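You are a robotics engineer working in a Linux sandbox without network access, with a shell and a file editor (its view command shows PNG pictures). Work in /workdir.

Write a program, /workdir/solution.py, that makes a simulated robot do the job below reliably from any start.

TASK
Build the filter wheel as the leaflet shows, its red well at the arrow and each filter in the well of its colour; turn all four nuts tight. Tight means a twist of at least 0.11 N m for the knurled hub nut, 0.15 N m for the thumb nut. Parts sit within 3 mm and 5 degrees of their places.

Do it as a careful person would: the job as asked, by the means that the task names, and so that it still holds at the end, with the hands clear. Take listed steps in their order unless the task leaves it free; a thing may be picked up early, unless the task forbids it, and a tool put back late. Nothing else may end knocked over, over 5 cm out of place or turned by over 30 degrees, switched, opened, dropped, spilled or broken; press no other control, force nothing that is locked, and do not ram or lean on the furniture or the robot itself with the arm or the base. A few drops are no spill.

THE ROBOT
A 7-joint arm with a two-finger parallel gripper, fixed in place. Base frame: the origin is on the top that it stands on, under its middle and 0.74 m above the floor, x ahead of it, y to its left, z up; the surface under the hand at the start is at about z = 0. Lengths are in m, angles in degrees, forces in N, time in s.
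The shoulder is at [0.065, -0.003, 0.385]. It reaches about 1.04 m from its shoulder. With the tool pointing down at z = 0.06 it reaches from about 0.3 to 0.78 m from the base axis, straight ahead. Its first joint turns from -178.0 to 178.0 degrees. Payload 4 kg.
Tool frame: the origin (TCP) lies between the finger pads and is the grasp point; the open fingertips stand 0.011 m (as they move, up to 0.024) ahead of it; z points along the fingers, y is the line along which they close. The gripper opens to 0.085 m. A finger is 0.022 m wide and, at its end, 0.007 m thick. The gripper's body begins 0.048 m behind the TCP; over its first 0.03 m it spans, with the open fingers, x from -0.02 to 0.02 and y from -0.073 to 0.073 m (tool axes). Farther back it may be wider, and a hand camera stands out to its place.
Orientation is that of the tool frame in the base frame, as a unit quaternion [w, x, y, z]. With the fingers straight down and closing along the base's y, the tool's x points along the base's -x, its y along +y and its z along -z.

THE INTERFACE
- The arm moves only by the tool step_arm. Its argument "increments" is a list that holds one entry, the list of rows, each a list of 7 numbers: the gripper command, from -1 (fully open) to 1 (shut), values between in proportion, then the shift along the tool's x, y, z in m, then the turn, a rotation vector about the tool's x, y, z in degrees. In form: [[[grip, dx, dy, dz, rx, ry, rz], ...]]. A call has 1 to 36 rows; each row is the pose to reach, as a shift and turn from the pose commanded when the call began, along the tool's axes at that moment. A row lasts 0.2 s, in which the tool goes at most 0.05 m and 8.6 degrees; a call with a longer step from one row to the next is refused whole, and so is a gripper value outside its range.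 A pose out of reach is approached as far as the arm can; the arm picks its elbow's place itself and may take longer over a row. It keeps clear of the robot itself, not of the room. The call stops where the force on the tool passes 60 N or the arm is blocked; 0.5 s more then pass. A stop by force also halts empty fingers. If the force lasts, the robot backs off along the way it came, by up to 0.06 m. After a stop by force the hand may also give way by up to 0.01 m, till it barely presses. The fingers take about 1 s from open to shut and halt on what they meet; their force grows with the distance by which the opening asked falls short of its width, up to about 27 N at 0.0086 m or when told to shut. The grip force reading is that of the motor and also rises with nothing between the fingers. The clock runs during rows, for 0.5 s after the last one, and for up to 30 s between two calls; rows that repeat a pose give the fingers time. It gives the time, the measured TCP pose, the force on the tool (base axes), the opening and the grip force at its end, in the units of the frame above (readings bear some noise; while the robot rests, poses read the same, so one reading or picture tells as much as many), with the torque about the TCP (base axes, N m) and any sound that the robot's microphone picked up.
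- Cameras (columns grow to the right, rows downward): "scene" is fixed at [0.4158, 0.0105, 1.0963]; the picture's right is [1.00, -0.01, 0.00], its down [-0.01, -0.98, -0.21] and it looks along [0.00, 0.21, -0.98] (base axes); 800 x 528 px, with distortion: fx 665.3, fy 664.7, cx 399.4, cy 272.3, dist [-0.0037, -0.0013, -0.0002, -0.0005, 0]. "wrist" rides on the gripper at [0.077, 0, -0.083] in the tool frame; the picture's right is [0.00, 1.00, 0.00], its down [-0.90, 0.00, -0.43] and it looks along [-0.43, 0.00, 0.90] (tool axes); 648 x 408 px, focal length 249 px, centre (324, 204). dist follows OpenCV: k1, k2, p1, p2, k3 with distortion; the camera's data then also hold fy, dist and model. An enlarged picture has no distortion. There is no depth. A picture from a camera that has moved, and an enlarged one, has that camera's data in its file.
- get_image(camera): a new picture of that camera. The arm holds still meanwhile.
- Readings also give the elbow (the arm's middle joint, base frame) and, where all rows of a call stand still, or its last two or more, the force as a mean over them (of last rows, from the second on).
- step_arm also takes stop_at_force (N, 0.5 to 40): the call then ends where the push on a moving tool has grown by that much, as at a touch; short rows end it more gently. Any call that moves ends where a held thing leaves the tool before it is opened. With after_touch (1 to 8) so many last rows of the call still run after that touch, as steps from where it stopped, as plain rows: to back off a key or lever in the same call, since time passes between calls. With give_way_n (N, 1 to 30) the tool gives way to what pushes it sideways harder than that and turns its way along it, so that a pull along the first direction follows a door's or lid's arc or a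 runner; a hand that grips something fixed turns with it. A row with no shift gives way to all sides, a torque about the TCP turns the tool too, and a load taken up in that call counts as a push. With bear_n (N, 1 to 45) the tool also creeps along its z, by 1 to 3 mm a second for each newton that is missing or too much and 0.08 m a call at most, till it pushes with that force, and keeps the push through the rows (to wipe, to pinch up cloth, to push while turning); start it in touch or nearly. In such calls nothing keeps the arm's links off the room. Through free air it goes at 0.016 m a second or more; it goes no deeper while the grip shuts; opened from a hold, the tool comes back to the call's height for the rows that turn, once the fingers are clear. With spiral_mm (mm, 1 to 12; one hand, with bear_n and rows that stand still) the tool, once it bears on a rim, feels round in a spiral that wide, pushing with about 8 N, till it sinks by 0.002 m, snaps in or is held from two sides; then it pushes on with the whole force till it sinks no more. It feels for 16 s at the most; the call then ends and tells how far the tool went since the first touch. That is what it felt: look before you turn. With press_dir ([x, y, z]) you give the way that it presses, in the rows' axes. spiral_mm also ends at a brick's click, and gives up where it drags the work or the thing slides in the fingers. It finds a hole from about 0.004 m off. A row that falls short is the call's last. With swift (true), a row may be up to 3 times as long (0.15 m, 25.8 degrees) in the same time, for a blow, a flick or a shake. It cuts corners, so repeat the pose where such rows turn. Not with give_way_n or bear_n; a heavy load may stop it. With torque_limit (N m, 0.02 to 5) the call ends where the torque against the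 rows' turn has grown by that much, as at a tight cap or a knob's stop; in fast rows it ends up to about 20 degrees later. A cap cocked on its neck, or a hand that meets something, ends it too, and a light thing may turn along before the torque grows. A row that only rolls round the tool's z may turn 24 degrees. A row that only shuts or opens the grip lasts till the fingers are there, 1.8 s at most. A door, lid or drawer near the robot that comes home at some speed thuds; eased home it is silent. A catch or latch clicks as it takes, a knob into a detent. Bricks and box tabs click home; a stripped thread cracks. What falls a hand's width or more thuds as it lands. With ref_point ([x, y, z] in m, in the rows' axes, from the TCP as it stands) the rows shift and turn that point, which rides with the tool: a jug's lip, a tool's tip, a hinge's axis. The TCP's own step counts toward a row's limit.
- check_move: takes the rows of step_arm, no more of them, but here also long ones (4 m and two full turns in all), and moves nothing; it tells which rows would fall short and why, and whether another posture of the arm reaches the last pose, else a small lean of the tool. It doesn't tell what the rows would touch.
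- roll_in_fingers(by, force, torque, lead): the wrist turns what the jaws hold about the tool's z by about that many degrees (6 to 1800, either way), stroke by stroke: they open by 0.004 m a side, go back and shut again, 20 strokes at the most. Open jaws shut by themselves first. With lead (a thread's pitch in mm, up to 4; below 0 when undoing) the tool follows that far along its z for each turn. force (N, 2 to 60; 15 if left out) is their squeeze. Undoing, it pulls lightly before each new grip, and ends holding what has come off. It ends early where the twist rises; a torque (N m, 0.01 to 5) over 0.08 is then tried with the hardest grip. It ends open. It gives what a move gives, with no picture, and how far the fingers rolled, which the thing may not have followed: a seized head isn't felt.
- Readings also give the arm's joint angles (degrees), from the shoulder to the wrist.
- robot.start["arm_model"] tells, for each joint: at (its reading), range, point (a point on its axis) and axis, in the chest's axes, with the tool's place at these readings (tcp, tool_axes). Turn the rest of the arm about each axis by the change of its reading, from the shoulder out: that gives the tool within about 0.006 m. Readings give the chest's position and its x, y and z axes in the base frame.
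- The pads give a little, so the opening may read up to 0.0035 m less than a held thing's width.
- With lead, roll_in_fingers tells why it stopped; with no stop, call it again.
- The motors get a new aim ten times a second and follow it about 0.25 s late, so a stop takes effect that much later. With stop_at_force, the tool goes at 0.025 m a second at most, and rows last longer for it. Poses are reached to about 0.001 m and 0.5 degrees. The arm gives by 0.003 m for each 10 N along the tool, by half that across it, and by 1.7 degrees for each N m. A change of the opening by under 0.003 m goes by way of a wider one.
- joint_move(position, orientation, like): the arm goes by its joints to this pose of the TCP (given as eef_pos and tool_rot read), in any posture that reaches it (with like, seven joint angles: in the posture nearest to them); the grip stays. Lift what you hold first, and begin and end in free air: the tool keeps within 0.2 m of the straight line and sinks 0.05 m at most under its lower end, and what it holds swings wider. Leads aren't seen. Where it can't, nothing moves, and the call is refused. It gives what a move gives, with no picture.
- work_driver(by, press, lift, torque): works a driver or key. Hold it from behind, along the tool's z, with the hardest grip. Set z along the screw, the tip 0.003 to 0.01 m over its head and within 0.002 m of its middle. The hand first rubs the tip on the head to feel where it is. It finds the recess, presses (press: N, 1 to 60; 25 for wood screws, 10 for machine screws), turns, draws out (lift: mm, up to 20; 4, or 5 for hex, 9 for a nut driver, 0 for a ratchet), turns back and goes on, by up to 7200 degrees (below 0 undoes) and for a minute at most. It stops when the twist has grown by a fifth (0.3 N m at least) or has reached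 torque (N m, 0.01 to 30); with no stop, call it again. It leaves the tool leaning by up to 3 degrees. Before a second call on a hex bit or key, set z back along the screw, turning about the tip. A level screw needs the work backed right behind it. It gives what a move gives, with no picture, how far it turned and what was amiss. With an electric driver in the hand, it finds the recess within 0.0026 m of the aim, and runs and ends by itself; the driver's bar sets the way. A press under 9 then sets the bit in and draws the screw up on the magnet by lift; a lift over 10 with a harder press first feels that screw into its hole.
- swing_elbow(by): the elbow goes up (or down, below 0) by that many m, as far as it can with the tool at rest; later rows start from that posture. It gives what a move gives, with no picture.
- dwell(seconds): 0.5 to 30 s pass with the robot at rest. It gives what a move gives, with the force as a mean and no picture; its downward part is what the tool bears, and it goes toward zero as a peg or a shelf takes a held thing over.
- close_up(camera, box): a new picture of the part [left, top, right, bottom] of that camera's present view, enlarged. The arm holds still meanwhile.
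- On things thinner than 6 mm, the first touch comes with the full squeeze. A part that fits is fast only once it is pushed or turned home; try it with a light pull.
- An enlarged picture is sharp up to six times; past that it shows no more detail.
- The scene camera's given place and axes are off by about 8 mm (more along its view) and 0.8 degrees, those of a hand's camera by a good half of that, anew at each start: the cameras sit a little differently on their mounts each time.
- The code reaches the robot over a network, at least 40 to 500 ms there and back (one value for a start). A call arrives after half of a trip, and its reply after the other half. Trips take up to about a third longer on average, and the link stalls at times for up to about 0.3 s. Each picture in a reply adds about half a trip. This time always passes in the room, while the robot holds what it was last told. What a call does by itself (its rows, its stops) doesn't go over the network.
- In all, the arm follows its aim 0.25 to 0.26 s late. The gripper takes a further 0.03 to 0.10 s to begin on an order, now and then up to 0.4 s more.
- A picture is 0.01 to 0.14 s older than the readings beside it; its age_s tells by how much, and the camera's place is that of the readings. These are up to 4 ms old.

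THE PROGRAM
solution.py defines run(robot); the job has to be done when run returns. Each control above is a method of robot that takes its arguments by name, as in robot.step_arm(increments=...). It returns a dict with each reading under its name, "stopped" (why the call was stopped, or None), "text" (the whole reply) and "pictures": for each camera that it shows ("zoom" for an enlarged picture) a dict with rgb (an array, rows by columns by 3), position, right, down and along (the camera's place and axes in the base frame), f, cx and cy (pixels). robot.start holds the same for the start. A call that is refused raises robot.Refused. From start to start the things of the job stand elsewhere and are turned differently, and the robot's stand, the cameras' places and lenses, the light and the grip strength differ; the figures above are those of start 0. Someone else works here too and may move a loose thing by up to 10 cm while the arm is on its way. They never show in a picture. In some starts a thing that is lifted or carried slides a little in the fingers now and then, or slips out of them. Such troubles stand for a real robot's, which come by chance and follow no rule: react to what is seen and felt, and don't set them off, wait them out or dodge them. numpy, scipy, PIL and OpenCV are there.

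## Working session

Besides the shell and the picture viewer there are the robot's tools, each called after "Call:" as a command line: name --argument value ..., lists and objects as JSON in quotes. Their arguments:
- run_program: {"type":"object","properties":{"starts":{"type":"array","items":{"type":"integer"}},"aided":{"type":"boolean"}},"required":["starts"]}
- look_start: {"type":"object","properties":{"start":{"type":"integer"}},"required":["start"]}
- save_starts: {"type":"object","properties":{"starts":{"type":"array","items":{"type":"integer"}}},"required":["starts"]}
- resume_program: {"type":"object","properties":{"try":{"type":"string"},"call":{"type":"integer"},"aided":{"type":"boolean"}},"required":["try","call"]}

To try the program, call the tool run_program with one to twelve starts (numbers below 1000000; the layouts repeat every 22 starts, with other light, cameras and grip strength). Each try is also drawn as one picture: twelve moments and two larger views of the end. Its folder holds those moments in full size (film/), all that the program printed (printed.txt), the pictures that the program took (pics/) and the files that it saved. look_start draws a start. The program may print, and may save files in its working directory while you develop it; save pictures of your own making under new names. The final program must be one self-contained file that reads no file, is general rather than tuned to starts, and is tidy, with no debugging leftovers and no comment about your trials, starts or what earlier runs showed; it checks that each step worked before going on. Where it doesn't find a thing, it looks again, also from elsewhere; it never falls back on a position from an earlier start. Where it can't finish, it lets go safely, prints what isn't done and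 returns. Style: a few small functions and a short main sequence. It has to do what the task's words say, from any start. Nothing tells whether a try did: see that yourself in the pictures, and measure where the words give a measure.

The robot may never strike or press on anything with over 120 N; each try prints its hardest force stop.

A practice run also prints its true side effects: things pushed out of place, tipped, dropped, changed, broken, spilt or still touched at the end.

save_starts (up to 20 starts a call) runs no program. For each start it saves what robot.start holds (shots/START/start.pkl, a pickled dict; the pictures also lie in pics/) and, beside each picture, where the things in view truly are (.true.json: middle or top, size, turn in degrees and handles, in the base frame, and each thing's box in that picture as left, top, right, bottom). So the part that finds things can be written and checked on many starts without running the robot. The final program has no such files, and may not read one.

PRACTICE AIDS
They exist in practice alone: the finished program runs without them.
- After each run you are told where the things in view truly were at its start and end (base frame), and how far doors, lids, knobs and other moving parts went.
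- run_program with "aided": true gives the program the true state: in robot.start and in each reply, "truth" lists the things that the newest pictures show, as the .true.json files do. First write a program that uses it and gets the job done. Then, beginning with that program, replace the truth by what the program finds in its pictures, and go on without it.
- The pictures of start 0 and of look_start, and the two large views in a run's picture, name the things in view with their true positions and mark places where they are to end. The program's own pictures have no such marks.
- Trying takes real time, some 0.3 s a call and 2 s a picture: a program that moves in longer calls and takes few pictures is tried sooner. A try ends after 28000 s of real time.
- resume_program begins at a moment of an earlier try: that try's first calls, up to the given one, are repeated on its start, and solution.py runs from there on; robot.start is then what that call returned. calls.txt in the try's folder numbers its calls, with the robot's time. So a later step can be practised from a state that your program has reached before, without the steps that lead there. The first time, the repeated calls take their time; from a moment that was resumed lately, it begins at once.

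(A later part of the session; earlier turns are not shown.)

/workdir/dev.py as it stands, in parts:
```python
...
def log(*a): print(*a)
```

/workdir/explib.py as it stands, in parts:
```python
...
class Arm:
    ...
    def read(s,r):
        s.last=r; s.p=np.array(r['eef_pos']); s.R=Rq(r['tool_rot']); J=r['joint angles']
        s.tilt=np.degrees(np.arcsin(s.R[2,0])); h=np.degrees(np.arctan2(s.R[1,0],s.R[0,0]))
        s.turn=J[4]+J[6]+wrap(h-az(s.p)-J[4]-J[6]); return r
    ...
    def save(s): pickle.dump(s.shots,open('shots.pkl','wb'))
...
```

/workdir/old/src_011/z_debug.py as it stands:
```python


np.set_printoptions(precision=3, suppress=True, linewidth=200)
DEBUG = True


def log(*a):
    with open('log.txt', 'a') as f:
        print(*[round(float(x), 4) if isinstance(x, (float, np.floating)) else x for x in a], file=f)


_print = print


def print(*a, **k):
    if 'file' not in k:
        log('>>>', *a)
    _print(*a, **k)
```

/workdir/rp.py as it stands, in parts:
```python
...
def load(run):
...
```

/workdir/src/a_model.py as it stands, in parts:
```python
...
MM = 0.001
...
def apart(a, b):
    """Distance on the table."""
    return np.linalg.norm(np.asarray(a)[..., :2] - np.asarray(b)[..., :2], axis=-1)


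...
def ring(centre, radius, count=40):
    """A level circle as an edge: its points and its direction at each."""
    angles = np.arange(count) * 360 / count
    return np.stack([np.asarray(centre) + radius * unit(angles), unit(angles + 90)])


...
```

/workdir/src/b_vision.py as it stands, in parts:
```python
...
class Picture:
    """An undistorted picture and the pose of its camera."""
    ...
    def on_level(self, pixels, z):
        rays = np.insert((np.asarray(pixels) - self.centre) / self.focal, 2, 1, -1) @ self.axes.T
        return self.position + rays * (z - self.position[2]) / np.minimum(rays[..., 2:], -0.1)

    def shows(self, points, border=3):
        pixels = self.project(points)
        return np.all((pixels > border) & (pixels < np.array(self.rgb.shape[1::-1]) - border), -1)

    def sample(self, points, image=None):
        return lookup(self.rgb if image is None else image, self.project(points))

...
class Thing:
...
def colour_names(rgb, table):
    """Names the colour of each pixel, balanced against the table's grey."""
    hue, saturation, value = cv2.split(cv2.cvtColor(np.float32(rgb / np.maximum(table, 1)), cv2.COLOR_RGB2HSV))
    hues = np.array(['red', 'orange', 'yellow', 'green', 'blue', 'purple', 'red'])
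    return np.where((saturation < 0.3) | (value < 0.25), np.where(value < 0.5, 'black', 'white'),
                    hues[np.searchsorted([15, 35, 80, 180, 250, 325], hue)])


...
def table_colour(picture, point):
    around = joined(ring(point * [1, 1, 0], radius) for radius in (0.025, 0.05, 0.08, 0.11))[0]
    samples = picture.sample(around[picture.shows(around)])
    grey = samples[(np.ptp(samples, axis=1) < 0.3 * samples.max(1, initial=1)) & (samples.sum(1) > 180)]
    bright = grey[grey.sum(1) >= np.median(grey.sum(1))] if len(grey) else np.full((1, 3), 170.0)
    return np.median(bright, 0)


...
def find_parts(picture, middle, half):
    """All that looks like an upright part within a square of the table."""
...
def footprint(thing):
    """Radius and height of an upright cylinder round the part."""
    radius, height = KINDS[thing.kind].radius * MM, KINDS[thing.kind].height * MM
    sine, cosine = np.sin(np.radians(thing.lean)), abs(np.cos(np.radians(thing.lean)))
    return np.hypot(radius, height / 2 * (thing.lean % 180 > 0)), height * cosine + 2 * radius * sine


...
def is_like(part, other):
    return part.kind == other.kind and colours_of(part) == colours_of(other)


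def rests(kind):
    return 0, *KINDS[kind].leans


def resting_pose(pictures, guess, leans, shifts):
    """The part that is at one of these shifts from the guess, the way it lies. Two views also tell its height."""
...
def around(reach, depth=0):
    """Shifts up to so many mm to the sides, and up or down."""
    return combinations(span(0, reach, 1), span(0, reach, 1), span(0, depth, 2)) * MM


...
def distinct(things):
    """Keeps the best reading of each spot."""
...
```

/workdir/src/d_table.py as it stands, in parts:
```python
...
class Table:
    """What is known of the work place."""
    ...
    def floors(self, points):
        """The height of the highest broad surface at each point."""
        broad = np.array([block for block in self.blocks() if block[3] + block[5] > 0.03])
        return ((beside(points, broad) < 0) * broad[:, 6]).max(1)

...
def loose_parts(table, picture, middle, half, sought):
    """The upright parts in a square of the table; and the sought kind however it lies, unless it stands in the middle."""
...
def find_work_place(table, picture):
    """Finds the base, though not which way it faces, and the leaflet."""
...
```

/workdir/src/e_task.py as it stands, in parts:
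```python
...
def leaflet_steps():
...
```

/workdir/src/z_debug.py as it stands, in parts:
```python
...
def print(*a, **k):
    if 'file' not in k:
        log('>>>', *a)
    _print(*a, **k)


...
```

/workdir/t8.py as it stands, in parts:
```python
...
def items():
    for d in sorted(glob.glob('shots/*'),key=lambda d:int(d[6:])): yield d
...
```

View /workdir/v/a.png

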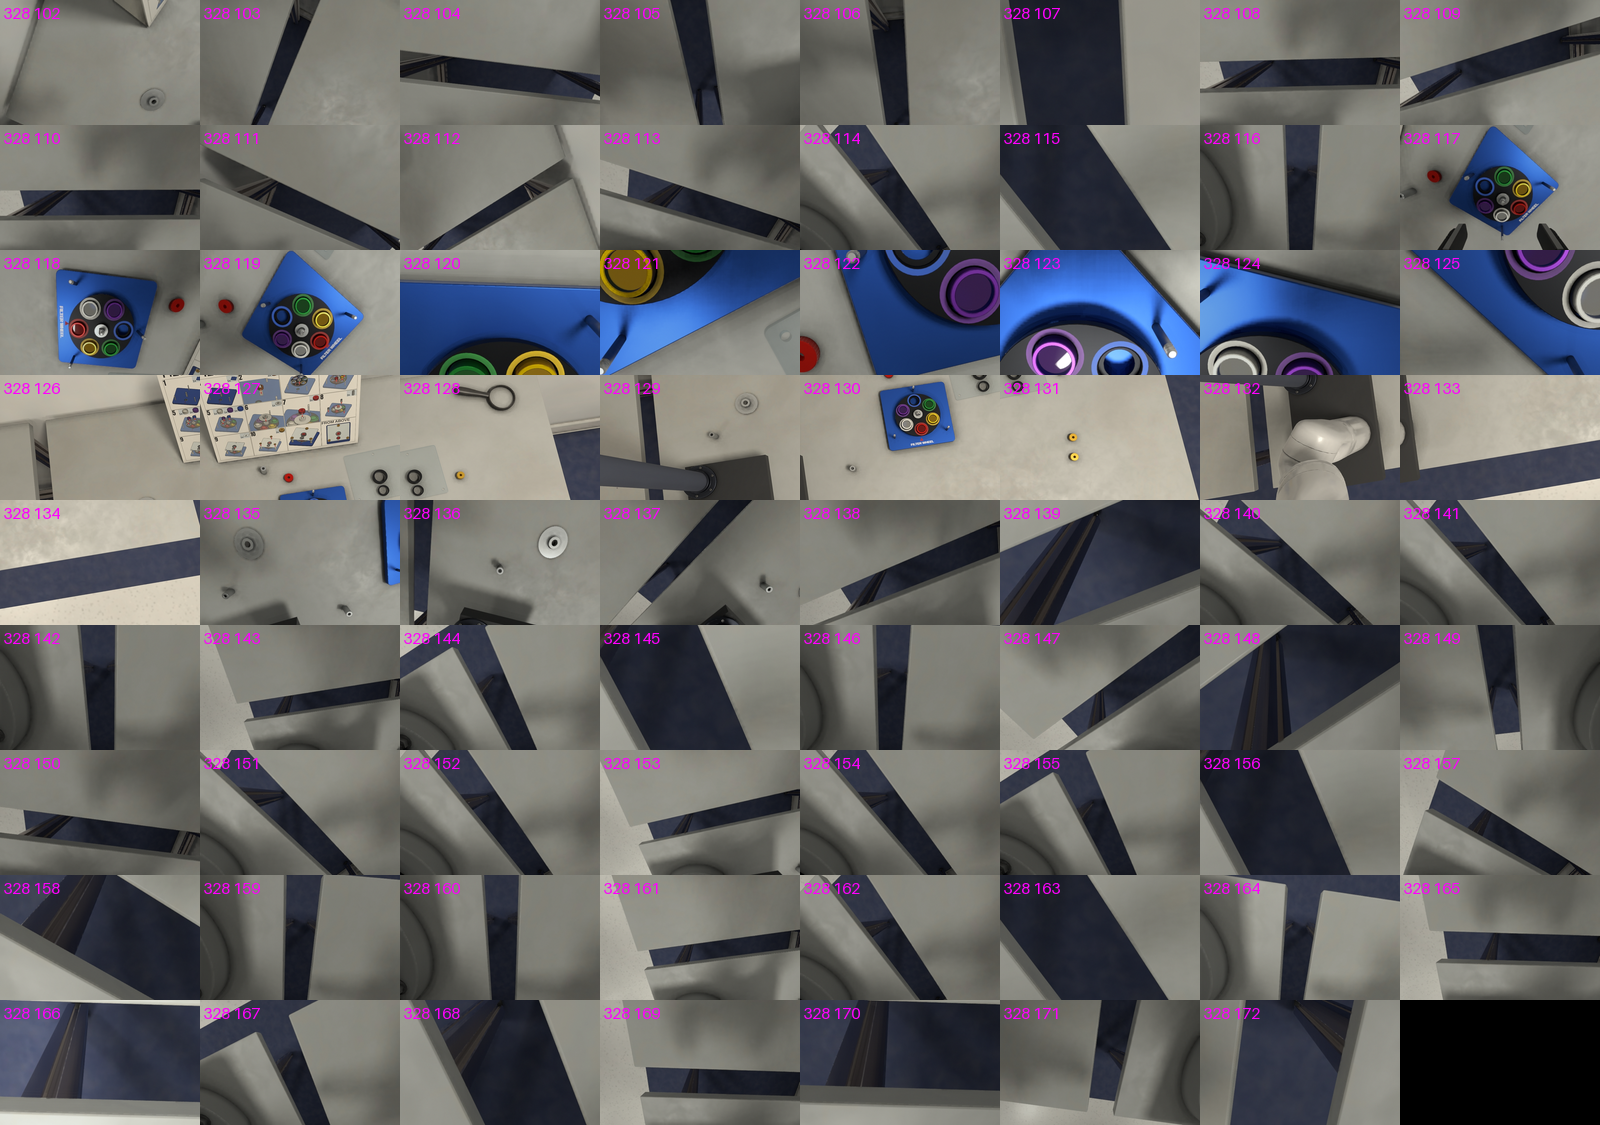

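```bash
cd /workdir && sed -n 196,222p runs/039_start328/calls.txt; cat rp.py; cat build.sh; cat src/z_debug.py; cat runs/039_start328/pics/234_zoom.json; cat runs/039_start328/pics/242_zoom.json
```

```text
196 258.6 s check_move
197 260.2 s step_arm
198 260.3 s close_up
199 262.0 s step_arm
200 263.0 s step_arm
201 264.4 s step_arm
202 264.5 s close_up
203 265.8 s step_arm
204 268.8 s step_arm
205 269.8 s step_arm
206 271.4 s step_arm
207 273.5 s check_move
208 275.9 s step_arm
209 276.0 s close_up
210 276.6 s check_move
211 278.2 s step_arm
212 278.4 s close_up
213 280.5 s step_arm
214 280.6 s close_up
215 281.0 s check_move
216 286.0 s step_arm
217 288.1 s swing_elbow
218 288.2 s close_up
219 288.6 s check_move
220 293.6 s step_arm
221 295.1 s swing_elbow
222 295.2 s close_up
exec(open('/workdir/dev.py').read())
import json,re
from PIL import Image
def load(run):
    d=glob.glob(f'/workdir/runs/{run}')[0]
    l=[x for x in open(d+'/log.txt') if '] calibration' in x or x.startswith('calibration')][-1].split('calibration')[1]
    v=[float(x) for x in re.findall(r'-?\d+\.?\d*(?:e-?\d+)?',l)]
    mount=np.array(v[:6])*1e-3; base=np.array(v[6:9]); level=v[9]
    F=sorted(glob.glob(d+'/pics/*_zoom.png'))
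    def P(i):
        raw=json.load(open(F[i][:-3]+'json')); raw['rgb']=np.array(Image.open(F[i]).convert('RGB'))
        if raw['position'][2]>0.8: return Picture(raw,np.array(raw['position']))
        p=Picture(raw,np.array(raw['position'])-UP*level,mount)
        c,s=np.cos(np.radians(25.5)),np.sin(np.radians(25.5))
        p.tool=p.given[1]@np.array([[0,-c,-s],[1,0,0],[0,-s,c]]).T
        p.tcp=p.given[0]-p.tool@np.array([0.0769,0,-0.083])
        return p
    P.n=len(F); P.base=base; P.F=F; P.d=d
    return P
def draw(p,edges,k=2,matched=None):
    im=cv2.resize(np.uint8(p.rgb),None,fx=k,fy=k,interpolation=cv2.INTER_CUBIC)
    for i,q in enumerate(p.project(edges[0])):
        cv2.circle(im,tuple(np.int32(np.clip((q+0.5)*k*4-2,-1e5,1e5)).tolist()),4,(0,255,0) if matched is None or matched[i] else (255,0,255),-1,cv2.LINE_AA,2)
    return im
def show(ims,cols,name='a'):
    ims=list(ims)
    while len(ims)%cols: ims.append(0*ims[0])
    Image.fromarray(np.vstack([np.hstack(ims[i:i+cols]) for i in range(0,len(ims),cols)])).save(f'/workdir/v/{name}.png')
cd /workdir; cat src/[a-e]_*.py src/z_debug.py > solution.py; python3 -m py_compile solution.py



import time
np.set_printoptions(precision=3, suppress=True, linewidth=200)
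DEBUG = True
_t0 = time.time()
_count = [0, 0]


def clock():
    return f'real {time.time() - _t0:.0f} cpu {time.process_time():.0f}'


def log(*a):
    with open('log.txt', 'a') as f:
        print(f'[{_count[0]}/{_count[1] - 1}]', *[round(float(x), 4) if isinstance(x, (float, np.floating)) else x for x in a], file=f)


_print = print


def print(*a, **k):
    if 'file' not in k:
        log('>>>', *a)
    _print(*a, **k)


_order = Arm.order


def _counted(self, control, **arguments):
    _count[0] += 1
    _count[1] += control == 'close_up'
    reply = _order(self, control, **arguments)
    for text in reply['text'].split('\n'):
        if any(word in text for word in ('sound', 'thud', 'click', 'crack')):
            log('  HEARD', text[:160])
    if control != 'roll_in_fingers' and reply.get('stopped') and 'asked' not in reply['stopped']:
        log('  STOP', reply['stopped'][:200], reply['width'])
    return reply


Arm.order = _counted


def test_torque(arm, step):
    return [t['yaw'] for t in arm.reply.get('truth') or [] if 'nut' in t['name'] and apart(t['centre'], arm.pose.point) < 0.01]


def true_state(arm, thing):
    truth = arm.reply.get('truth') or []
    near = sorted(truth, key=lambda t: apart(t['centre'], thing.pose))[:1]
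    return ''.join(f"TRUE {t['name']} {t['centre']} tilt {t['tilt']} yaw {t['yaw']}" for t in near)
{"position": [0.7788, 0.2696, 0.1153], "right": [0.3534, -0.9355, 0.0013], "down": [-0.8442, -0.3183, 0.4313], "along": [-0.4031, -0.1534, -0.9022], "f": 1048.8, "cx": 309.3, "cy": -29.4, "age_s": 0.039}{"position": [0.4842, 0.3176, 0.1996], "right": [0.5961, -0.8029, 0.0042], "down": [-0.7258, -0.5367, 0.4302], "along": [-0.3431, -0.2596, -0.9027], "f": 423.0, "cx": 324.0, "cy": 346.1, "age_s": 0.029}
```

```bash
cd /workdir && cat > solution.py <<'EOF'
def show(r, tag):
    print(tag, round(r['t'], 2) if 't' in r else '', r.get('eef_pos'), [(t['centre'], t.get('tilt')) for t in r.get('truth') or [] if 'cell' in t['name'] and abs(t['centre'][2] - 0.039) > 0.002])
def run(robot):
    show(robot.start, 'start'); print(robot.start['text'][:300])
    for i in range(8):
        show(robot.get_image(camera='scene'), 'scene')
        show(robot.get_image(camera='wrist'), 'wrist')
    for i in range(4):
        robot.dwell(seconds=1.0)
        show(robot.get_image(camera='scene'), 'scene')
EOF
```

```text
(no output)
```

Call:
resume_program --try "039_start328" --call 204 --aided true

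```text
start 328: the program ran to its end; ended at 278 s after 24 calls; force stops 0; side effects: none; picture: runs/040_start328/film.png
truly, at the start (base frame, m): wheel base middle [0.45, 0.291, 0.035], turned 0.0 degrees; bronze bush middle [0.653, 0.161, 0.006], turned 94.0 degrees; filter wheel middle [0.239, 0.348, 0.009], turned -152.0 degrees; filter cell middle [0.523, 0.122, 0.008], turned -86.0 degrees; filter cell middle [0.457, 0.423, 0.008], turned 172.0 degrees; filter cell middle [0.433, 0.137, 0.008], turned 102.0 degrees; filter cell middle [0.93, 0.38, 0.008], turned 100.0 degrees; filter cell middle [0.633, 0.226, 0.008], turned 124.0 degrees; filter cell middle [0.51, 0.448, 0.008], turned -14.0 degrees; clamp disc middle [0.066, 0.397, 0.007], turned 84.0 degrees; spacer sleeve middle [-0.033, 0.309, 0.019], turned 133.0 degrees; spacer sleeve middle [0.323, 0.469, 0.019], turned 128.0 degrees; spacer sleeve middle [0.245, 0.163, 0.019], turned 59.0 degrees; wheel cover middle [0.655, 0.406, 0.009], turned 3.0 degrees; knurled hub nut middle [0.391, 0.437, 0.006], turned 118.0 degrees; thumb nut middle [0.791, 0.378, 0.007], turned -7.0 degrees
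truly, at the end (base frame, m): wheel base middle [0.45, 0.291, 0.035], turned 0.0 degrees; filter wheel middle [0.45, 0.29, 0.037], turned 4.0 degrees; filter cell middle [0.453, 0.245, 0.039], turned -8.0 degrees; filter cell middle [0.489, 0.27, 0.039], turned 89.0 degrees; filter cell middle [0.487, 0.314, 0.039], turned 116.0 degrees; filter cell middle [0.412, 0.309, 0.039], turned 74.0 degrees; filter cell middle [0.414, 0.265, 0.039], turned -26.0 degrees; clamp disc middle [0.066, 0.397, 0.007], turned 84.0 degrees; spacer sleeve middle [-0.033, 0.309, 0.019], turned 133.0 degrees; spacer sleeve middle [0.323, 0.469, 0.019], turned 128.0 degrees; spacer sleeve middle [0.245, 0.163, 0.019], turned 59.0 degrees; wheel cover middle [0.655, 0.406, 0.009], turned 3.0 degrees; thumb nut middle [0.791, 0.378, 0.007], turned -7.0 degrees; thumb nut middle [0.783, 0.17, 0.007], turned -80.0 degrees; thumb nut middle [0.774, 0.111, 0.007], turned -140.0 degrees; leaflet middle [0.404, 0.614, 0.133], turned 0.0 degrees
start 268.8 [0.4482, 0.289, 0.1502] [([0.187, 0.22, 0.017], 88)]
t: 268.8
eef_pos: [0.4482, 0.289, 0.1502]
tool_rot: [0.004, 0.695, 0.719, 0.003]
contact_force: [0.1, -0.3, -0.2]
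ft_torque: [0.01, 0.0, -0.01]
width: 0.0
grip_force: 35.1
joint angles: [30.0, 42.3, -10.5, 98.0, 11.5, 40.5, 45.4]
elbow: [0.3098, 0.1355, 0.6978]
joints allow a turn about the tool's z
scene  None []
wrist  None [([0.162, 0.195, 0.014], 90)]
scene  None [([0.151, 0.177, 0.014], 90)]
wrist  None [([0.141, 0.159, 0.014], 90)]
scene  None [([0.132, 0.144, 0.014], 90)]
wrist  None [([0.123, 0.129, 0.014], 90)]
scene  None [([0.115, 0.115, 0.014], 90)]
wrist  None [([0.107, 0.101, 0.014], 90)]
scene  None [([0.099, 0.089, 0.014], 90)]
wrist  None [([0.093, 0.077, 0.014], 90)]
scene  None [([0.087, 0.067, 0.014], 90)]
wrist  None [([0.082, 0.058, 0.014], 90)]
scene  None [([0.077, 0.05, 0.014], 90)]
wrist  None []
scene  None []
wrist  None []
scene  None []
scene  None []
scene  None []
scene  None []
```

```bash
cd /workdir && cp old/solution_run039.py solution.py && ls runs | tail -2 && ls runs/040*/pics | head -50
```

```text
039_start335
040_start328
238_scene.json
238_scene.png
239_wrist.json
239_wrist.png
240_scene.json
240_scene.png
241_wrist.json
241_wrist.png
242_scene.json
242_scene.png
243_wrist.json
243_wrist.png
244_scene.json
244_scene.png
245_wrist.json
245_wrist.png
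246_scene.json
246_scene.png
247_wrist.json
247_wrist.png
248_scene.json
248_scene.png
249_wrist.json
249_wrist.png
250_scene.json
250_scene.png
251_wrist.json
251_wrist.png
252_scene.json
252_scene.png
253_wrist.json
253_wrist.png
255_scene.json
255_scene.png
257_scene.json
257_scene.png
259_scene.json
259_scene.png
261_scene.json
261_scene.png
```

```bash
cd /workdir && python3 - <<'EOF'
from PIL import Image
import glob
F=['240_scene','242_scene','244_scene','248_scene','252_scene','261_scene']
im=Image.new('RGB',(1500,1000))
for i,f in enumerate(F):
    p=Image.open(f'runs/040_start328/pics/{f}.png').crop((100,260,380,528)).resize((500,500),Image.LANCZOS)
    im.paste(p,((i%3)*500,(i//3)*500))
im.save('v/a.png')
EOF
```

```text
(no output)
```

View /workdir/v/a.png

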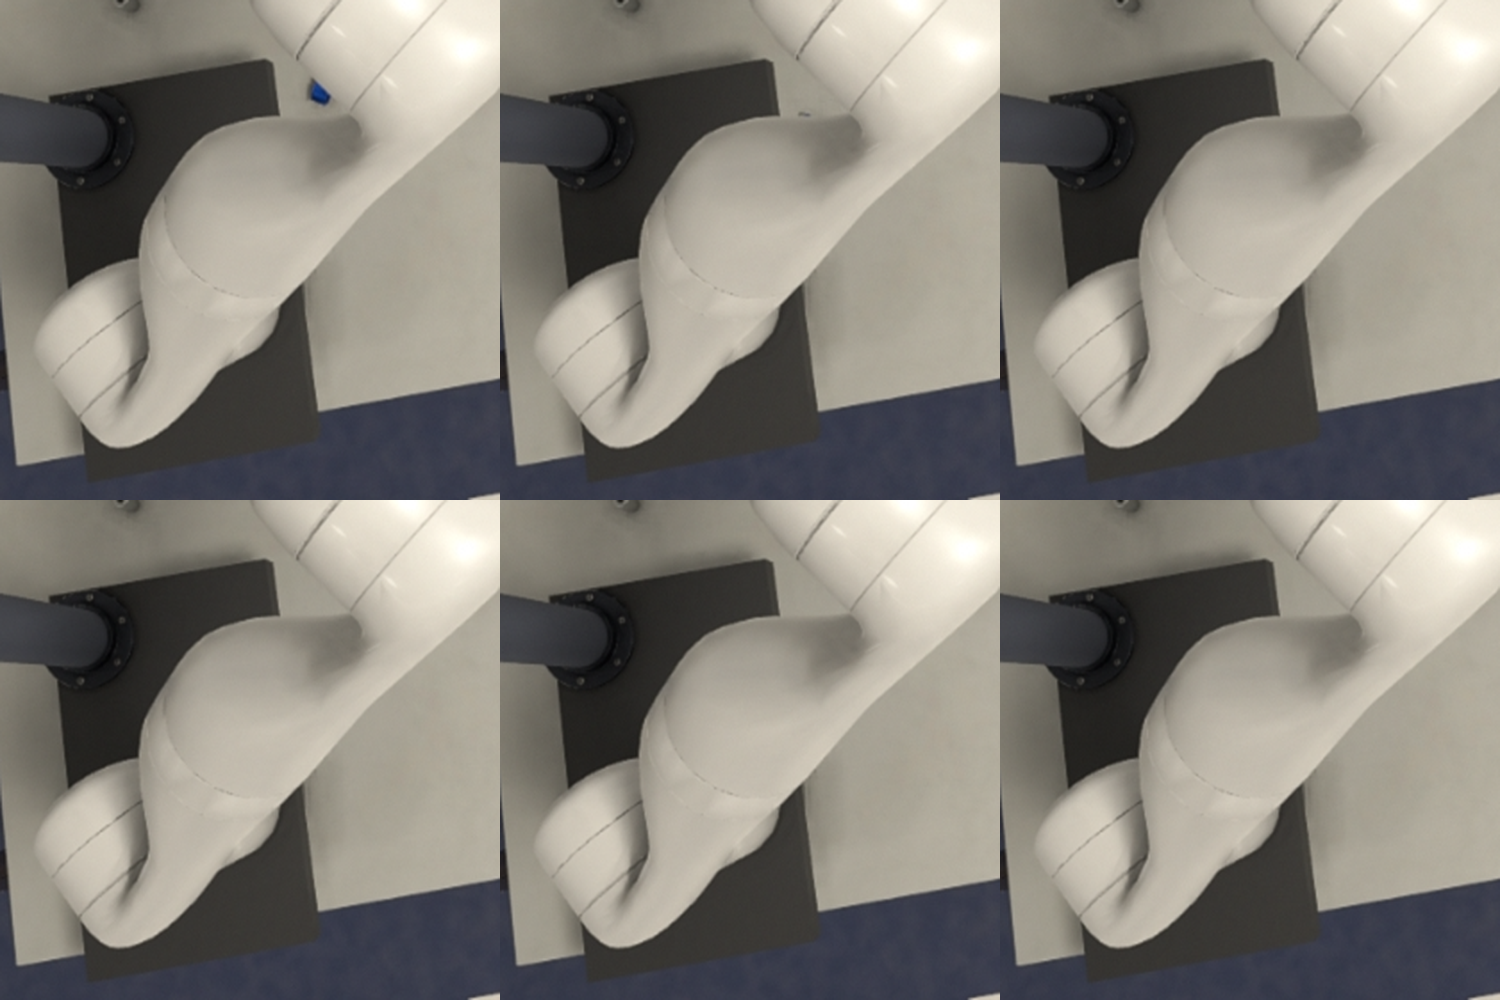

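```bash
cd /workdir && cat dev.py; grep -n "log(" src/[b-e]_*.py | cut -c1-170 | head -50; grep -h "located" runs/0[23]*/log.txt | grep -v "lean 0 \|lean 0.0 " | cut -c1-200 | awk '{print $3,$4,$5}' | sort | uniq -c | sort -rn | head -5;  grep -h " rest\b\|resting" runs/0[23]*/log.txt | head
```

```text
import pickle,glob,time,sys,os
exec(''.join(open(f).read() for f in sorted(glob.glob('/workdir/src/[a-e]_*.py'))))
np.set_printoptions(precision=4,suppress=True,linewidth=200)
def Rq(q): return Rotation.from_quat([q[1],q[2],q[3],q[0]]).as_matrix()
def pic(s,m=np.zeros(6)):
    if s['tag'] in('tile','scene2'): return Picture(s,s['position'])
    return Picture(s,np.array(s['eef'])+Rq(s['rot'])@[0.0769,0,-0.083],m)
NAME={'bronze bush':'bush','filter wheel':'wheel','filter cell':'cell','clamp disc':'disc','knurled hub nut':'hub nut','spacer sleeve':'spacer','wheel cover':'cover','thumb nut':'thumb nut','wheel base':'base','leaflet':'leaflet','magnifying glass':'leaflet'}
def truths(S):
    out=[]
    for t in S[0]['all']:
        c=np.array(t['centre']); k=NAME[t['name']]
        if k=='cover': c=c+turned([0,-0.009,0],t['yaw'])
        if k=='base': c=c+turned([0,-0.0016,0],t['yaw'])
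        if not any(k==o[0] and apart(c,o[1])<0.005 for o in out): out.append((k,np.array([c[0],c[1],t['yaw']])))
    return out
RUNS=sorted(glob.glob('/workdir/runs/00[89]_*/shots.pkl'))
def log(*a): print(*a)
src/b_vision.py:100:    image = cv2.GaussianBlur(np.log(rgb + 40), (0, 0), blur)
src/b_vision.py:409:    log('  rest', guess.kind, guess.foot, [(m[1].lean, round(float(m[0])), round(float(m[1].score), 2)) for m in matches])
src/b_vision.py:438:        marks = marks + np.minimum(np.abs(np.log((grey + 20.0) / (cv2.medianBlur(grey, 41) + 20.0))) / 0.2, 1)
src/b_vision.py:532:    log('  wheel', wrap(pose[2] - base[2]), _, wrap(rough - base[2]))
src/b_vision.py:545:    grey = np.log(picture.rgb.min(2) + 40)
src/b_vision.py:568:        log('  leaflet', pose, score, printed(pose))
src/b_vision.py:603:    log('  base', (pose - guess) * [1e3, 1e3, 1], support)
src/c_arm.py:202:            log('  ELBOW', aside, (self.reply['elbow'] - SHOULDER) @ unit(bearing(wrist - SHOULDER) + 90), self.reply['stopped'], self.reply['joint angle
src/c_arm.py:210:        log('  POSTURE', self.reply['joint angles'])
src/c_arm.py:213:        log('  POSTURE', self.reply['joint angles'])
src/c_arm.py:216:        log('  POSTURE', self.reply['joint angles'], self.reply['stopped'])
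src/c_arm.py:228:        log('  spiral', self.reply['stopped'])
src/d_table.py:281:    log('  aloft', [(thing.foot.round(3), thing.lean, round(float(thing.score), 2)) for thing in found])
src/d_table.py:300:    log('work place', table.base, table.leaflet, score)
src/d_table.py:314:            log('VIEW SKIPPED', turn, tilt, trouble, arm.reply['joint angles'])
src/d_table.py:316:        log('  view', turn, tilt, arm.reply['joint angles'])
src/d_table.py:330:    log('calibration', mount * 1e3, base, level, agreement, len(pictures))
src/e_task.py:130:    log('  sight', thing.kind, np.array([seen.ahead, seen.aside, seen.turn, seen.pitch]), seen.score)
src/e_task.py:150:                log('located', thing.kind, thing.colour, (guess.pose - thing.pose) * [1e3, 1e3, 1], thing.pose * [1e3, 1e3, 1], thing.score, 'lean', thi
src/e_task.py:154:    log('NOT THERE', guess)
src/e_task.py:171:        log('SEARCH', search.func.__name__, search.args[0] if len(search.args) == 1 else '')
src/e_task.py:187:                    log('CANNOT LOOK', guess, trouble)
src/e_task.py:234:    log('picked', pose.polar, 'err', (arm.pose.point - pose.point) * 1e3, 'width', arm.width, 'to', arm.held.tilt, arm.held.thing.lean, 'off', arm.held.
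src/e_task.py:284:    log('set down', pose.polar, touched, arm.foot(), 'lift', lift)
src/e_task.py:370:        log('  touch', touched, (arm.foot()[2] - step.stop) * 1e3, arm.reply['contact_force'])
src/e_task.py:386:        log('  roll', reply['fingers rolled'], reply['stopped'], arm.pose.point, arm.polar[3], reply.get('sound'))
src/e_task.py:395:        log('  more', arm.reply['fingers rolled'], arm.reply['stopped'], arm.reply.get('sound'), test_torque(arm, step))
src/e_task.py:417:        log('  over', (arm.foot() - table.place(step))[:2] * 1e3, wrap(arm.pose.heading - placing_heading(arm, table, step)))
src/e_task.py:479:            log('DONE', step.name, arm.reply['t'], clock())
     21 cell white [
     13 spacer white [
     13 hub nut None
      9 thumb nut None
      8 hub nut red
[26/16]   rest bush [0.222 0.161 0.   ] [(0, 120, 0.92), (90, 50, 0.43)]
[41/19]   rest bush [0.365 0.125 0.   ] [(0, 99, 0.92), (90, 29, 0.45)]
[109/40]   rest hub nut [0.012 0.327 0.   ] [(0, 170, 0.99), (90, 67, 0.36)]
[132/47]   rest spacer [0.22  0.255 0.   ] [(0, 30, 0.67), (90, 3, 0.33)]
[155/54]   rest spacer [0.129 0.505 0.   ] [(0, 32, 0.69), (90, 14, 0.42)]
[178/61]   rest spacer [-0.071  0.35   0.   ] [(0, 31, 0.68), (90, -4, 0.26)]
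[223/75]   rest thumb nut [0.691 0.169 0.   ] [(0, 147, 1.11), (55, 120, 0.79), (90, 57, 0.43), (180, 99, 0.57)]
[247/82]   rest thumb nut [0.54  0.258 0.   ] [(0, 148, 1.12), (55, 119, 0.77), (90, 51, 0.41), (180, 105, 0.61)]
[270/89]   rest thumb nut [0.793 0.485 0.   ] [(0, 155, 1.2), (55, 112, 0.74), (90, 50, 0.47), (180, 121, 0.73)]
[286/92]   rest thumb nut [0.577 0.409 0.   ] [(0, 146, 1.1), (55, 122, 0.8), (90, 58, 0.45), (180, 99, 0.58)]
```

```bash
cd /workdir && python3 - <<'EOF'
import glob,re,collections
out=collections.defaultdict(list)
for f in sorted(glob.glob('runs/0[23]*/log.txt')):
    L=open(f).read().split('\n')
    for i,l in enumerate(L):
        if '] located' in l and ' lean 0 ' not in l and 'floor 0.0' in l+' ' :
            r=[x for x in L[max(0,i-4):i] if '  rest ' in x]
            if not r: continue
            try: ms=eval(r[-1][r[-1].index('[('):].replace('np.float32','').replace('np.float64',''))
            except Exception as e: continue
            lean=float(re.search(r'lean (\S+)',l).group(1)); fl=float(re.search(r'floor (\S+)',l).group(1))
            if fl: continue
            m=[m for m in ms if m[0]==lean]
            nxt=next((x for x in L[i+1:i+12] if 'picked' in x or '>>>' in x),'')
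            name=l.split('located ')[1].split(' [')[0]
            if m: out[name].append((m[0][0],m[0][1],m[0][2],'ok' if 'picked' in nxt else 'X'))
for k,v in out.items(): print(k,sorted(set(v),key=lambda t:t[2]))
EOF
cat > g1.py <<'EOF'
exec(open('/workdir/rp.py').read())
def load2(run):
    d=f'/workdir/runs/{run}'; F=sorted(glob.glob(d+'/pics/*_zoom.png'))
    def P(i):
        raw=json.load(open(F[i][:-3]+'json')); raw['rgb']=np.array(Image.open(F[i]).convert('RGB'))
        return Picture(raw,np.array(raw['position']))
    P.n=len(F); return P
if __name__=='__main__':
    P=load2('039_start328')
    for i in (107,115,139,145,148,156,158,163,166,168,170,172):
        p=P(i); mid=p.on_level(np.array([324,204]),0.015)*[1,1,0]
        r=resting_pose([p],Thing('cell',mid,'blue',0,90),rests('cell'),around(9))
EOF
python3 g1.py
```

```text
spacer white [(90, 20, 0.47, 'ok'), (90, 21, 0.48, 'ok'), (90, 24, 0.5, 'ok'), (90, 26, 0.52, 'ok'), (90, 34, 0.59, 'ok'), (90, 35, 0.59, 'ok'), (90, 35, 0.6, 'ok'), (90, 37, 0.62, 'ok'), (90, 43, 0.65, 'ok'), (90, 44, 0.66, 'ok'), (90, 42, 0.66, 'ok'), (90, 46, 0.69, 'ok'), (90, 50, 0.72, 'ok')]
cell green [(90, 171, 0.98, 'ok'), (90, 173, 1.0, 'ok'), (90, 169, 1.01, 'ok'), (90, 177, 1.02, 'ok')]
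cell white [(90, 26, 0.49, 'ok'), (15, 35, 0.51, 'X'), (90, 30, 0.52, 'X'), (30, 44, 0.53, 'X'), (90, 33, 0.54, 'ok'), (15, 40, 0.54, 'X'), (15, 42, 0.55, 'X'), (15, 45, 0.56, 'X'), (30, 51, 0.56, 'ok'), (90, 13, 0.57, 'ok'), (90, 40, 0.59, 'X'), (90, 5, 0.6, 'ok'), (90, 42, 0.61, 'X'), (90, 18, 0.62, 'ok'), (90, 46, 0.65, 'ok'), (90, 57, 0.71, 'ok'), (90, 64, 0.77, 'X'), (90, 65, 0.78, 'X'), (90, 86, 0.9, 'X')]
bush orange [(90, 112, 0.95, 'ok'), (90, 121, 1.02, 'ok')]
bush yellow [(90, 114, 0.96, 'ok'), (90, 115, 0.97, 'ok'), (90, 123, 1.04, 'ok')]
thumb nut yellow [(90, 96, 0.77, 'ok'), (90, 101, 0.78, 'ok'), (90, 105, 0.81, 'ok'), (90, 112, 0.92, 'ok'), (55, 146, 0.93, 'ok')]
cell red [(90, 186, 1.03, 'ok')]
hub nut red [(180, 177, 1.05, 'ok'), (180, 177, 1.07, 'ok'), (180, 181, 1.09, 'ok'), (90, 145, 1.12, 'ok'), (90, 152, 1.13, 'ok'), (90, 149, 1.13, 'ok'), (90, 146, 1.14, 'ok'), (180, 190, 1.16, 'ok')]
thumb nut None [(90, 69, 0.7, 'ok'), (90, 96, 0.83, 'ok'), (90, 109, 0.88, 'ok')]
hub nut None [(90, 149, 1.14, 'ok')]
  rest cell [-0.2075  0.5761  0.    ] [(0, 121, 0.3), (90, 131, 0.74)]
  rest cell [-0.2425  0.0506  0.    ] [(0, 120, 0.33), (90, 135, 0.78)]
  rest cell [-0.2305  0.0973  0.    ] [(0, 92, 0.34), (90, 115, 0.79)]
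  rest cell [-0.2428 -0.0134  0.    ] [(0, 118, 0.32), (90, 150, 0.9)]
  rest cell [-0.2258  0.0365  0.    ] [(0, 106, 0.37), (90, 127, 0.84)]
  rest cell [-0.2425 -0.0108  0.    ] [(0, 117, 0.31), (90, 145, 0.88)]
  rest cell [-0.227 -0.016  0.   ] [(0, 113, 0.29), (90, 153, 0.89)]
  rest cell [-0.2428  0.0474  0.    ] [(0, 119, 0.33), (90, 123, 0.72)]
  rest cell [-0.2276 -0.0046  0.    ] [(0, 91, 0.26), (90, 128, 0.89)]
  rest cell [-0.2284 -0.05    0.    ] [(0, 116, 0.34), (90, 123, 0.68)]
  rest cell [-0.2262 -0.0084  0.    ] [(0, 107, 0.27), (90, 146, 0.89)]
  rest cell [-0.221  -0.0308  0.    ] [(0, 125, 0.31), (90, 157, 0.89)]
```

```bash
cd /workdir && nproc && ls runs/037_start312/pics | wc -l && cat > g2.py <<'EOF'
exec(open('/workdir/g1.py').read().split("if __name__")[0])
def log(*a): pass
from multiprocessing import Pool
def share(table,picture,thing,m=7):
    rim = ring(thing.middle, footprint(thing)[0] + m*MM)[0]
    bare = colour_names(picture.sample(rim)[None], table_colour(picture, thing.foot))[0] == 'white'
    return float(np.mean(bare | (table.floors(rim) > 0) | ~picture.shows(rim)))
S={s.name:s for s in leaflet_steps()}
P=load2('039_start328'); table=Table(); table.base=np.array([0.45,0.2894,0]); table.leaflet=np.array([0.404,0.54,0])
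def job(a):
    name,i=a; cv2.setNumThreads(1)
    p=P(i); scene=p.position[2]>0.8
    if not scene and p.focal>500: return []
    mid=table.base if scene else p.on_level(np.array([324,260]),0)*[1,1,0]
    try: things=loose_parts(table,p,mid,0.68 if scene else 0.24,S[name])
    except Setback: return []
    return [(name,i,t.pose[:2].round(3).tolist(),t.lean,round(float(t.score),2),round(share(table,p,t),2),round(share(table,p,t,12),2)) for t in things if is_like(t,S[name]) and t.lean]
if __name__=='__main__':
    jobs=[('blue cell',i) for i in range(82,173)]+[(n,i) for n in('white cell','spacer','purple cell','thumb nut','bush') for i in range(82,117)]
    with Pool() as pool:
        for r in pool.imap(job,jobs):
            for x in r: print(x)
EOF
time python3 g2.py > g2.txt; wc -l g2.txt; grep blue g2.txt | awk -F, '{print $(NF-1), $NF}' | sort -n | tail -12;  grep -v blue g2.txt | head -70
```

```text
2
0
117 g2.txt
 0.38  0.42)
 0.38  0.42)
 0.38  0.42)
 0.45  0.57)
 0.53  0.55)
 0.57  0.6)
 0.57  0.62)
 0.6  0.62)
 0.62  0.75)
 0.62  0.75)
 0.7  0.7)
 1.0  1.0)
('white cell', 82, [-0.23, 0.649], 90, 0.61, 0.8, 0.72)
('white cell', 82, [0.19, 0.541], 90, 0.62, 1.0, 0.97)
('white cell', 82, [-0.221, 0.673], 90, 0.66, 0.82, 0.85)
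('white cell', 83, [0.316, 0.482], 90, 0.49, 1.0, 1.0)
('white cell', 85, [-0.18, 0.191], 90, 0.76, 0.9, 0.88)
('white cell', 85, [-0.183, 0.262], 90, 0.65, 0.85, 0.85)
('white cell', 86, [0.234, 0.179], 90, 0.62, 1.0, 1.0)
('white cell', 86, [0.337, 0.378], 90, 0.68, 0.85, 0.85)
('white cell', 88, [-0.177, 0.191], 90, 0.75, 0.93, 0.88)
('white cell', 88, [-0.148, 0.184], 90, 0.66, 0.95, 0.95)
('white cell', 91, [-0.035, 0.307], 90, 0.72, 1.0, 1.0)
('white cell', 91, [0.247, 0.167], 90, 0.7, 0.97, 1.0)
('white cell', 91, [0.25, 0.156], 90, 0.73, 0.9, 0.95)
('white cell', 92, [-0.217, 0.126], 90, 0.74, 0.47, 0.72)
('white cell', 92, [-0.042, 0.32], 90, 0.49, 1.0, 1.0)
('white cell', 93, [-0.037, 0.312], 90, 0.54, 0.97, 1.0)
('white cell', 93, [-0.253, 0.077], 90, 0.59, 0.82, 0.8)
('white cell', 93, [-0.191, 0.051], 90, 0.59, 1.0, 0.95)
('white cell', 93, [-0.026, 0.314], 90, 0.67, 0.93, 1.0)
('white cell', 94, [0.245, 0.159], 90, 0.7, 1.0, 1.0)
('white cell', 94, [0.345, 0.349], 90, 0.61, 1.0, 0.97)
('white cell', 94, [0.346, 0.219], 90, 0.6, 1.0, 0.97)
('white cell', 95, [0.247, 0.158], 90, 0.67, 1.0, 1.0)
('white cell', 97, [0.241, 0.17], 90, 0.74, 0.97, 1.0)
('white cell', 97, [-0.025, 0.308], 90, 0.47, 1.0, 1.0)
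('white cell', 97, [0.252, 0.159], 90, 0.71, 0.9, 0.95)
('white cell', 97, [-0.109, 0.074], 90, 0.62, 0.85, 0.85)
('white cell', 100, [0.321, 0.467], 90, 0.64, 1.0, 1.0)
('white cell', 100, [0.339, 0.543], 90, 0.47, 0.88, 0.95)
('white cell', 101, [0.322, 0.476], 90, 0.61, 1.0, 1.0)
('white cell', 101, [0.327, 0.465], 90, 0.7, 1.0, 1.0)
('white cell', 101, [0.086, 0.42], 90, 0.49, 1.0, 1.0)
('white cell', 103, [-0.206, 0.647], 90, 0.76, 0.7, 0.78)
('white cell', 103, [-0.234, 0.645], 90, 0.68, 0.65, 0.62)
('white cell', 103, [-0.19, 0.359], 90, 0.69, 0.68, 0.7)
('white cell', 103, [-0.251, 0.344], 90, 0.53, 0.68, 0.75)
('white cell', 104, [-0.207, 0.518], 90, 0.67, 0.7, 0.75)
('white cell', 104, [-0.227, 0.473], 90, 0.63, 0.45, 0.4)
('white cell', 105, [-0.192, 0.325], 90, 0.59, 0.72, 0.72)
('white cell', 105, [-0.251, 0.15], 90, 0.59, 0.85, 0.82)
('white cell', 106, [-0.225, 0.643], 90, 0.63, 0.6, 0.72)
('white cell', 106, [-0.19, 0.64], 90, 0.57, 0.78, 0.78)
('white cell', 106, [-0.25, 0.466], 90, 0.5, 0.82, 0.82)
('white cell', 106, [-0.25, 0.545], 90, 0.5, 0.62, 0.62)
('white cell', 106, [-0.191, 0.484], 90, 0.67, 0.68, 0.68)
('white cell', 108, [-0.208, 0.038], 90, 0.6, 0.95, 0.95)
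('white cell', 108, [-0.208, 0.038], 90, 0.59, 0.95, 0.95)
('white cell', 109, [-0.227, 0.134], 90, 0.73, 0.68, 0.75)
('white cell', 109, [-0.242, 0.417], 90, 0.7, 0.62, 0.7)
('white cell', 110, [-0.226, 0.031], 90, 0.71, 0.85, 0.82)
('white cell', 110, [-0.227, 0.033], 90, 0.71, 0.82, 0.82)
('white cell', 111, [-0.206, 0.635], 90, 0.67, 0.47, 0.53)
('white cell', 111, [-0.191, 0.394], 90, 0.52, 0.65, 0.68)
('white cell', 111, [-0.229, 0.648], 90, 0.68, 0.5, 0.57)
('white cell', 112, [-0.227, 0.655], 90, 0.73, 0.35, 0.65)
('white cell', 112, [-0.241, 0.661], 90, 0.68, 0.38, 0.42)
('white cell', 112, [-0.247, 0.643], 90, 0.5, 0.5, 0.57)
('white cell', 114, [-0.26, 0.099], 90, 0.66, 0.62, 0.57)
('white cell', 116, [-0.257, -0.056], 90, 0.58, 0.62, 0.62)
('white cell', 116, [-0.257, 0.026], 90, 0.58, 0.62, 0.6)
('white cell', 116, [-0.197, -0.039], 90, 0.51, 0.62, 0.65)
('white cell', 116, [-0.197, -0.078], 90, 0.51, 0.68, 0.7)
('spacer', 93, [-0.218, 0.058], 90, 0.6, 0.7, 0.8)ls: cannot access 'runs/037_start312/pics': No such file or directory

real	2m13.877s
user	4m22.387s
sys	0m2.773s
```

```bash
cd /workdir && grep blue g2.txt | awk -F, '$(NF-1)>0.5' ; cat > g3.py <<'EOF'
exec(open('/workdir/g2.py').read().split("P=load2")[0])
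def job(run):
    cv2.setNumThreads(1)
    P=load2(run); table=Table(); find_work_place(table,P(0)); out=[]
    for i in range(15,P.n-1):
        p=P(i)
        if p.position[2]>0.8 or not 400<p.focal<450 or P(i+1).focal<1000: continue
        z=P(i+1); mid=z.on_level(np.array([324,204]),0.037)*[1,1,0]
        up=[t for t in distinct(find_parts(p,mid,0.04)) if apart(t.pose,mid)<0.02]
        if not up or up[0].kind not in('spacer','disc') and (up[0].kind,up[0].colour)!=('cell','white'): continue
        try: things=distinct(loose_parts(table,p,mid,0.16,S['white cell']))
        except Setback: continue
        w=[t for t in things if is_like(t,S['white cell']) and t.lean]
        out.append((run[-3:],i,up[0].kind,round(up[0].score,2),[(round(float(apart(t.pose,mid)),3),round(float(t.score),2), round(float(resting_pose([z],t,rests('cell'),around(9)).score),2) if apart(t.pose,mid)<0.03 else None) for t in w]))
    return out
if __name__=='__main__':
    with Pool() as pool:
        for r in pool.imap(job,[f'039_start{n}' for n in range(324,336)]):
            for x in r: print(x)
EOF
time python3 g3.py
```

```text
('blue cell', 85, [-0.217, 0.275], 90, 0.9, 0.62, 0.75)
('blue cell', 100, [0.54, 0.536], 90, 0.54, 1.0, 1.0)
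('blue cell', 108, [-0.241, 0.08], 90, 0.77, 0.53, 0.55)
('blue cell', 110, [-0.243, 0.068], 90, 0.64, 0.57, 0.62)
('blue cell', 129, [-0.217, 0.275], 90, 0.91, 0.62, 0.75)
('blue cell', 150, [-0.243, 0.033], 90, 0.7, 0.57, 0.6)
('blue cell', 167, [-0.216, 0.055], 90, 0.73, 0.7, 0.7)
('blue cell', 171, [-0.239, -0.067], 90, 0.9, 0.6, 0.62)
('324', 53, 'cell', 0.83, [])
('324', 92, 'spacer', 0.54, [(0.104, 0.46, None)])
('324', 99, 'spacer', 0.62, [(0.11, 0.61, None), (0.065, 0.58, None), (0.158, 0.54, None)])
('324', 107, 'spacer', 0.52, [])
('325', 78, 'cell', 0.82, [])
('325', 141, 'spacer', 0.51, [])
('325', 148, 'spacer', 0.58, [])
('325', 155, 'spacer', 0.38, [])
('326', 62, 'cell', 0.77, [])
('326', 96, 'disc', 0.74, [])
('326', 121, 'spacer', 0.46, [])
('326', 128, 'spacer', 0.6, [(0.105, 0.51, None)])
('326', 135, 'spacer', 0.63, [])
('326', 138, 'spacer', 0.58, [(0.132, 0.74, None)])
('327', 68, 'cell', 0.78, [])
('327', 109, 'spacer', 0.63, [])
('327', 116, 'spacer', 0.73, [])
('327', 123, 'spacer', 0.59, [])
('328', 50, 'cell', 0.83, [])
('329', 60, 'cell', 0.72, [])
('329', 96, 'spacer', 0.58, [(0.142, 0.56, None)])
('329', 103, 'spacer', 0.73, [(0.106, 0.77, None), (0.09, 0.57, None), (0.128, 0.52, None)])
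('329', 110, 'spacer', 0.64, [(0.11, 0.61, None)])
('330', 57, 'cell', 0.8, [])
('330', 98, 'spacer', 0.5, [])
('330', 105, 'spacer', 0.57, [])
('330', 108, 'spacer', 0.51, [])
('330', 115, 'spacer', 0.53, [])
('331', 59, 'cell', 0.69, [])
('331', 103, 'spacer', 0.63, [])
('331', 110, 'spacer', 0.45, [])
('331', 116, 'spacer', 0.77, [])
('331', 122, 'spacer', 0.63, [])
('331', 129, 'spacer', 0.58, [(0.097, 0.51, None), (0.108, 0.5, None)])
('332', 66, 'cell', 0.8, [])
('332', 117, 'spacer', 0.5, [])
('332', 124, 'spacer', 0.55, [])
('332', 131, 'spacer', 0.47, [(0.147, 0.51, None)])
('333', 56, 'cell', 0.71, [])
('333', 110, 'spacer', 0.53, [])
('333', 117, 'spacer', 0.52, [(0.078, 0.58, None)])
('334', 50, 'cell', 0.85, [])
('334', 89, 'spacer', 0.51, [])
('334', 96, 'spacer', 0.52, [])
('334', 103, 'spacer', 0.63, [(0.085, 0.45, None)])
('335', 50, 'cell', 0.85, [])
('335', 104, 'spacer', 0.38, [])
('335', 111, 'spacer', 0.72, [])
('335', 114, 'spacer', 0.67, [])
('335', 121, 'spacer', 0.63, [(0.142, 0.56, None), (0.11, 0.56, None)])
real	1m2.935s
user	1m53.370s
sys	0m1.440s
```

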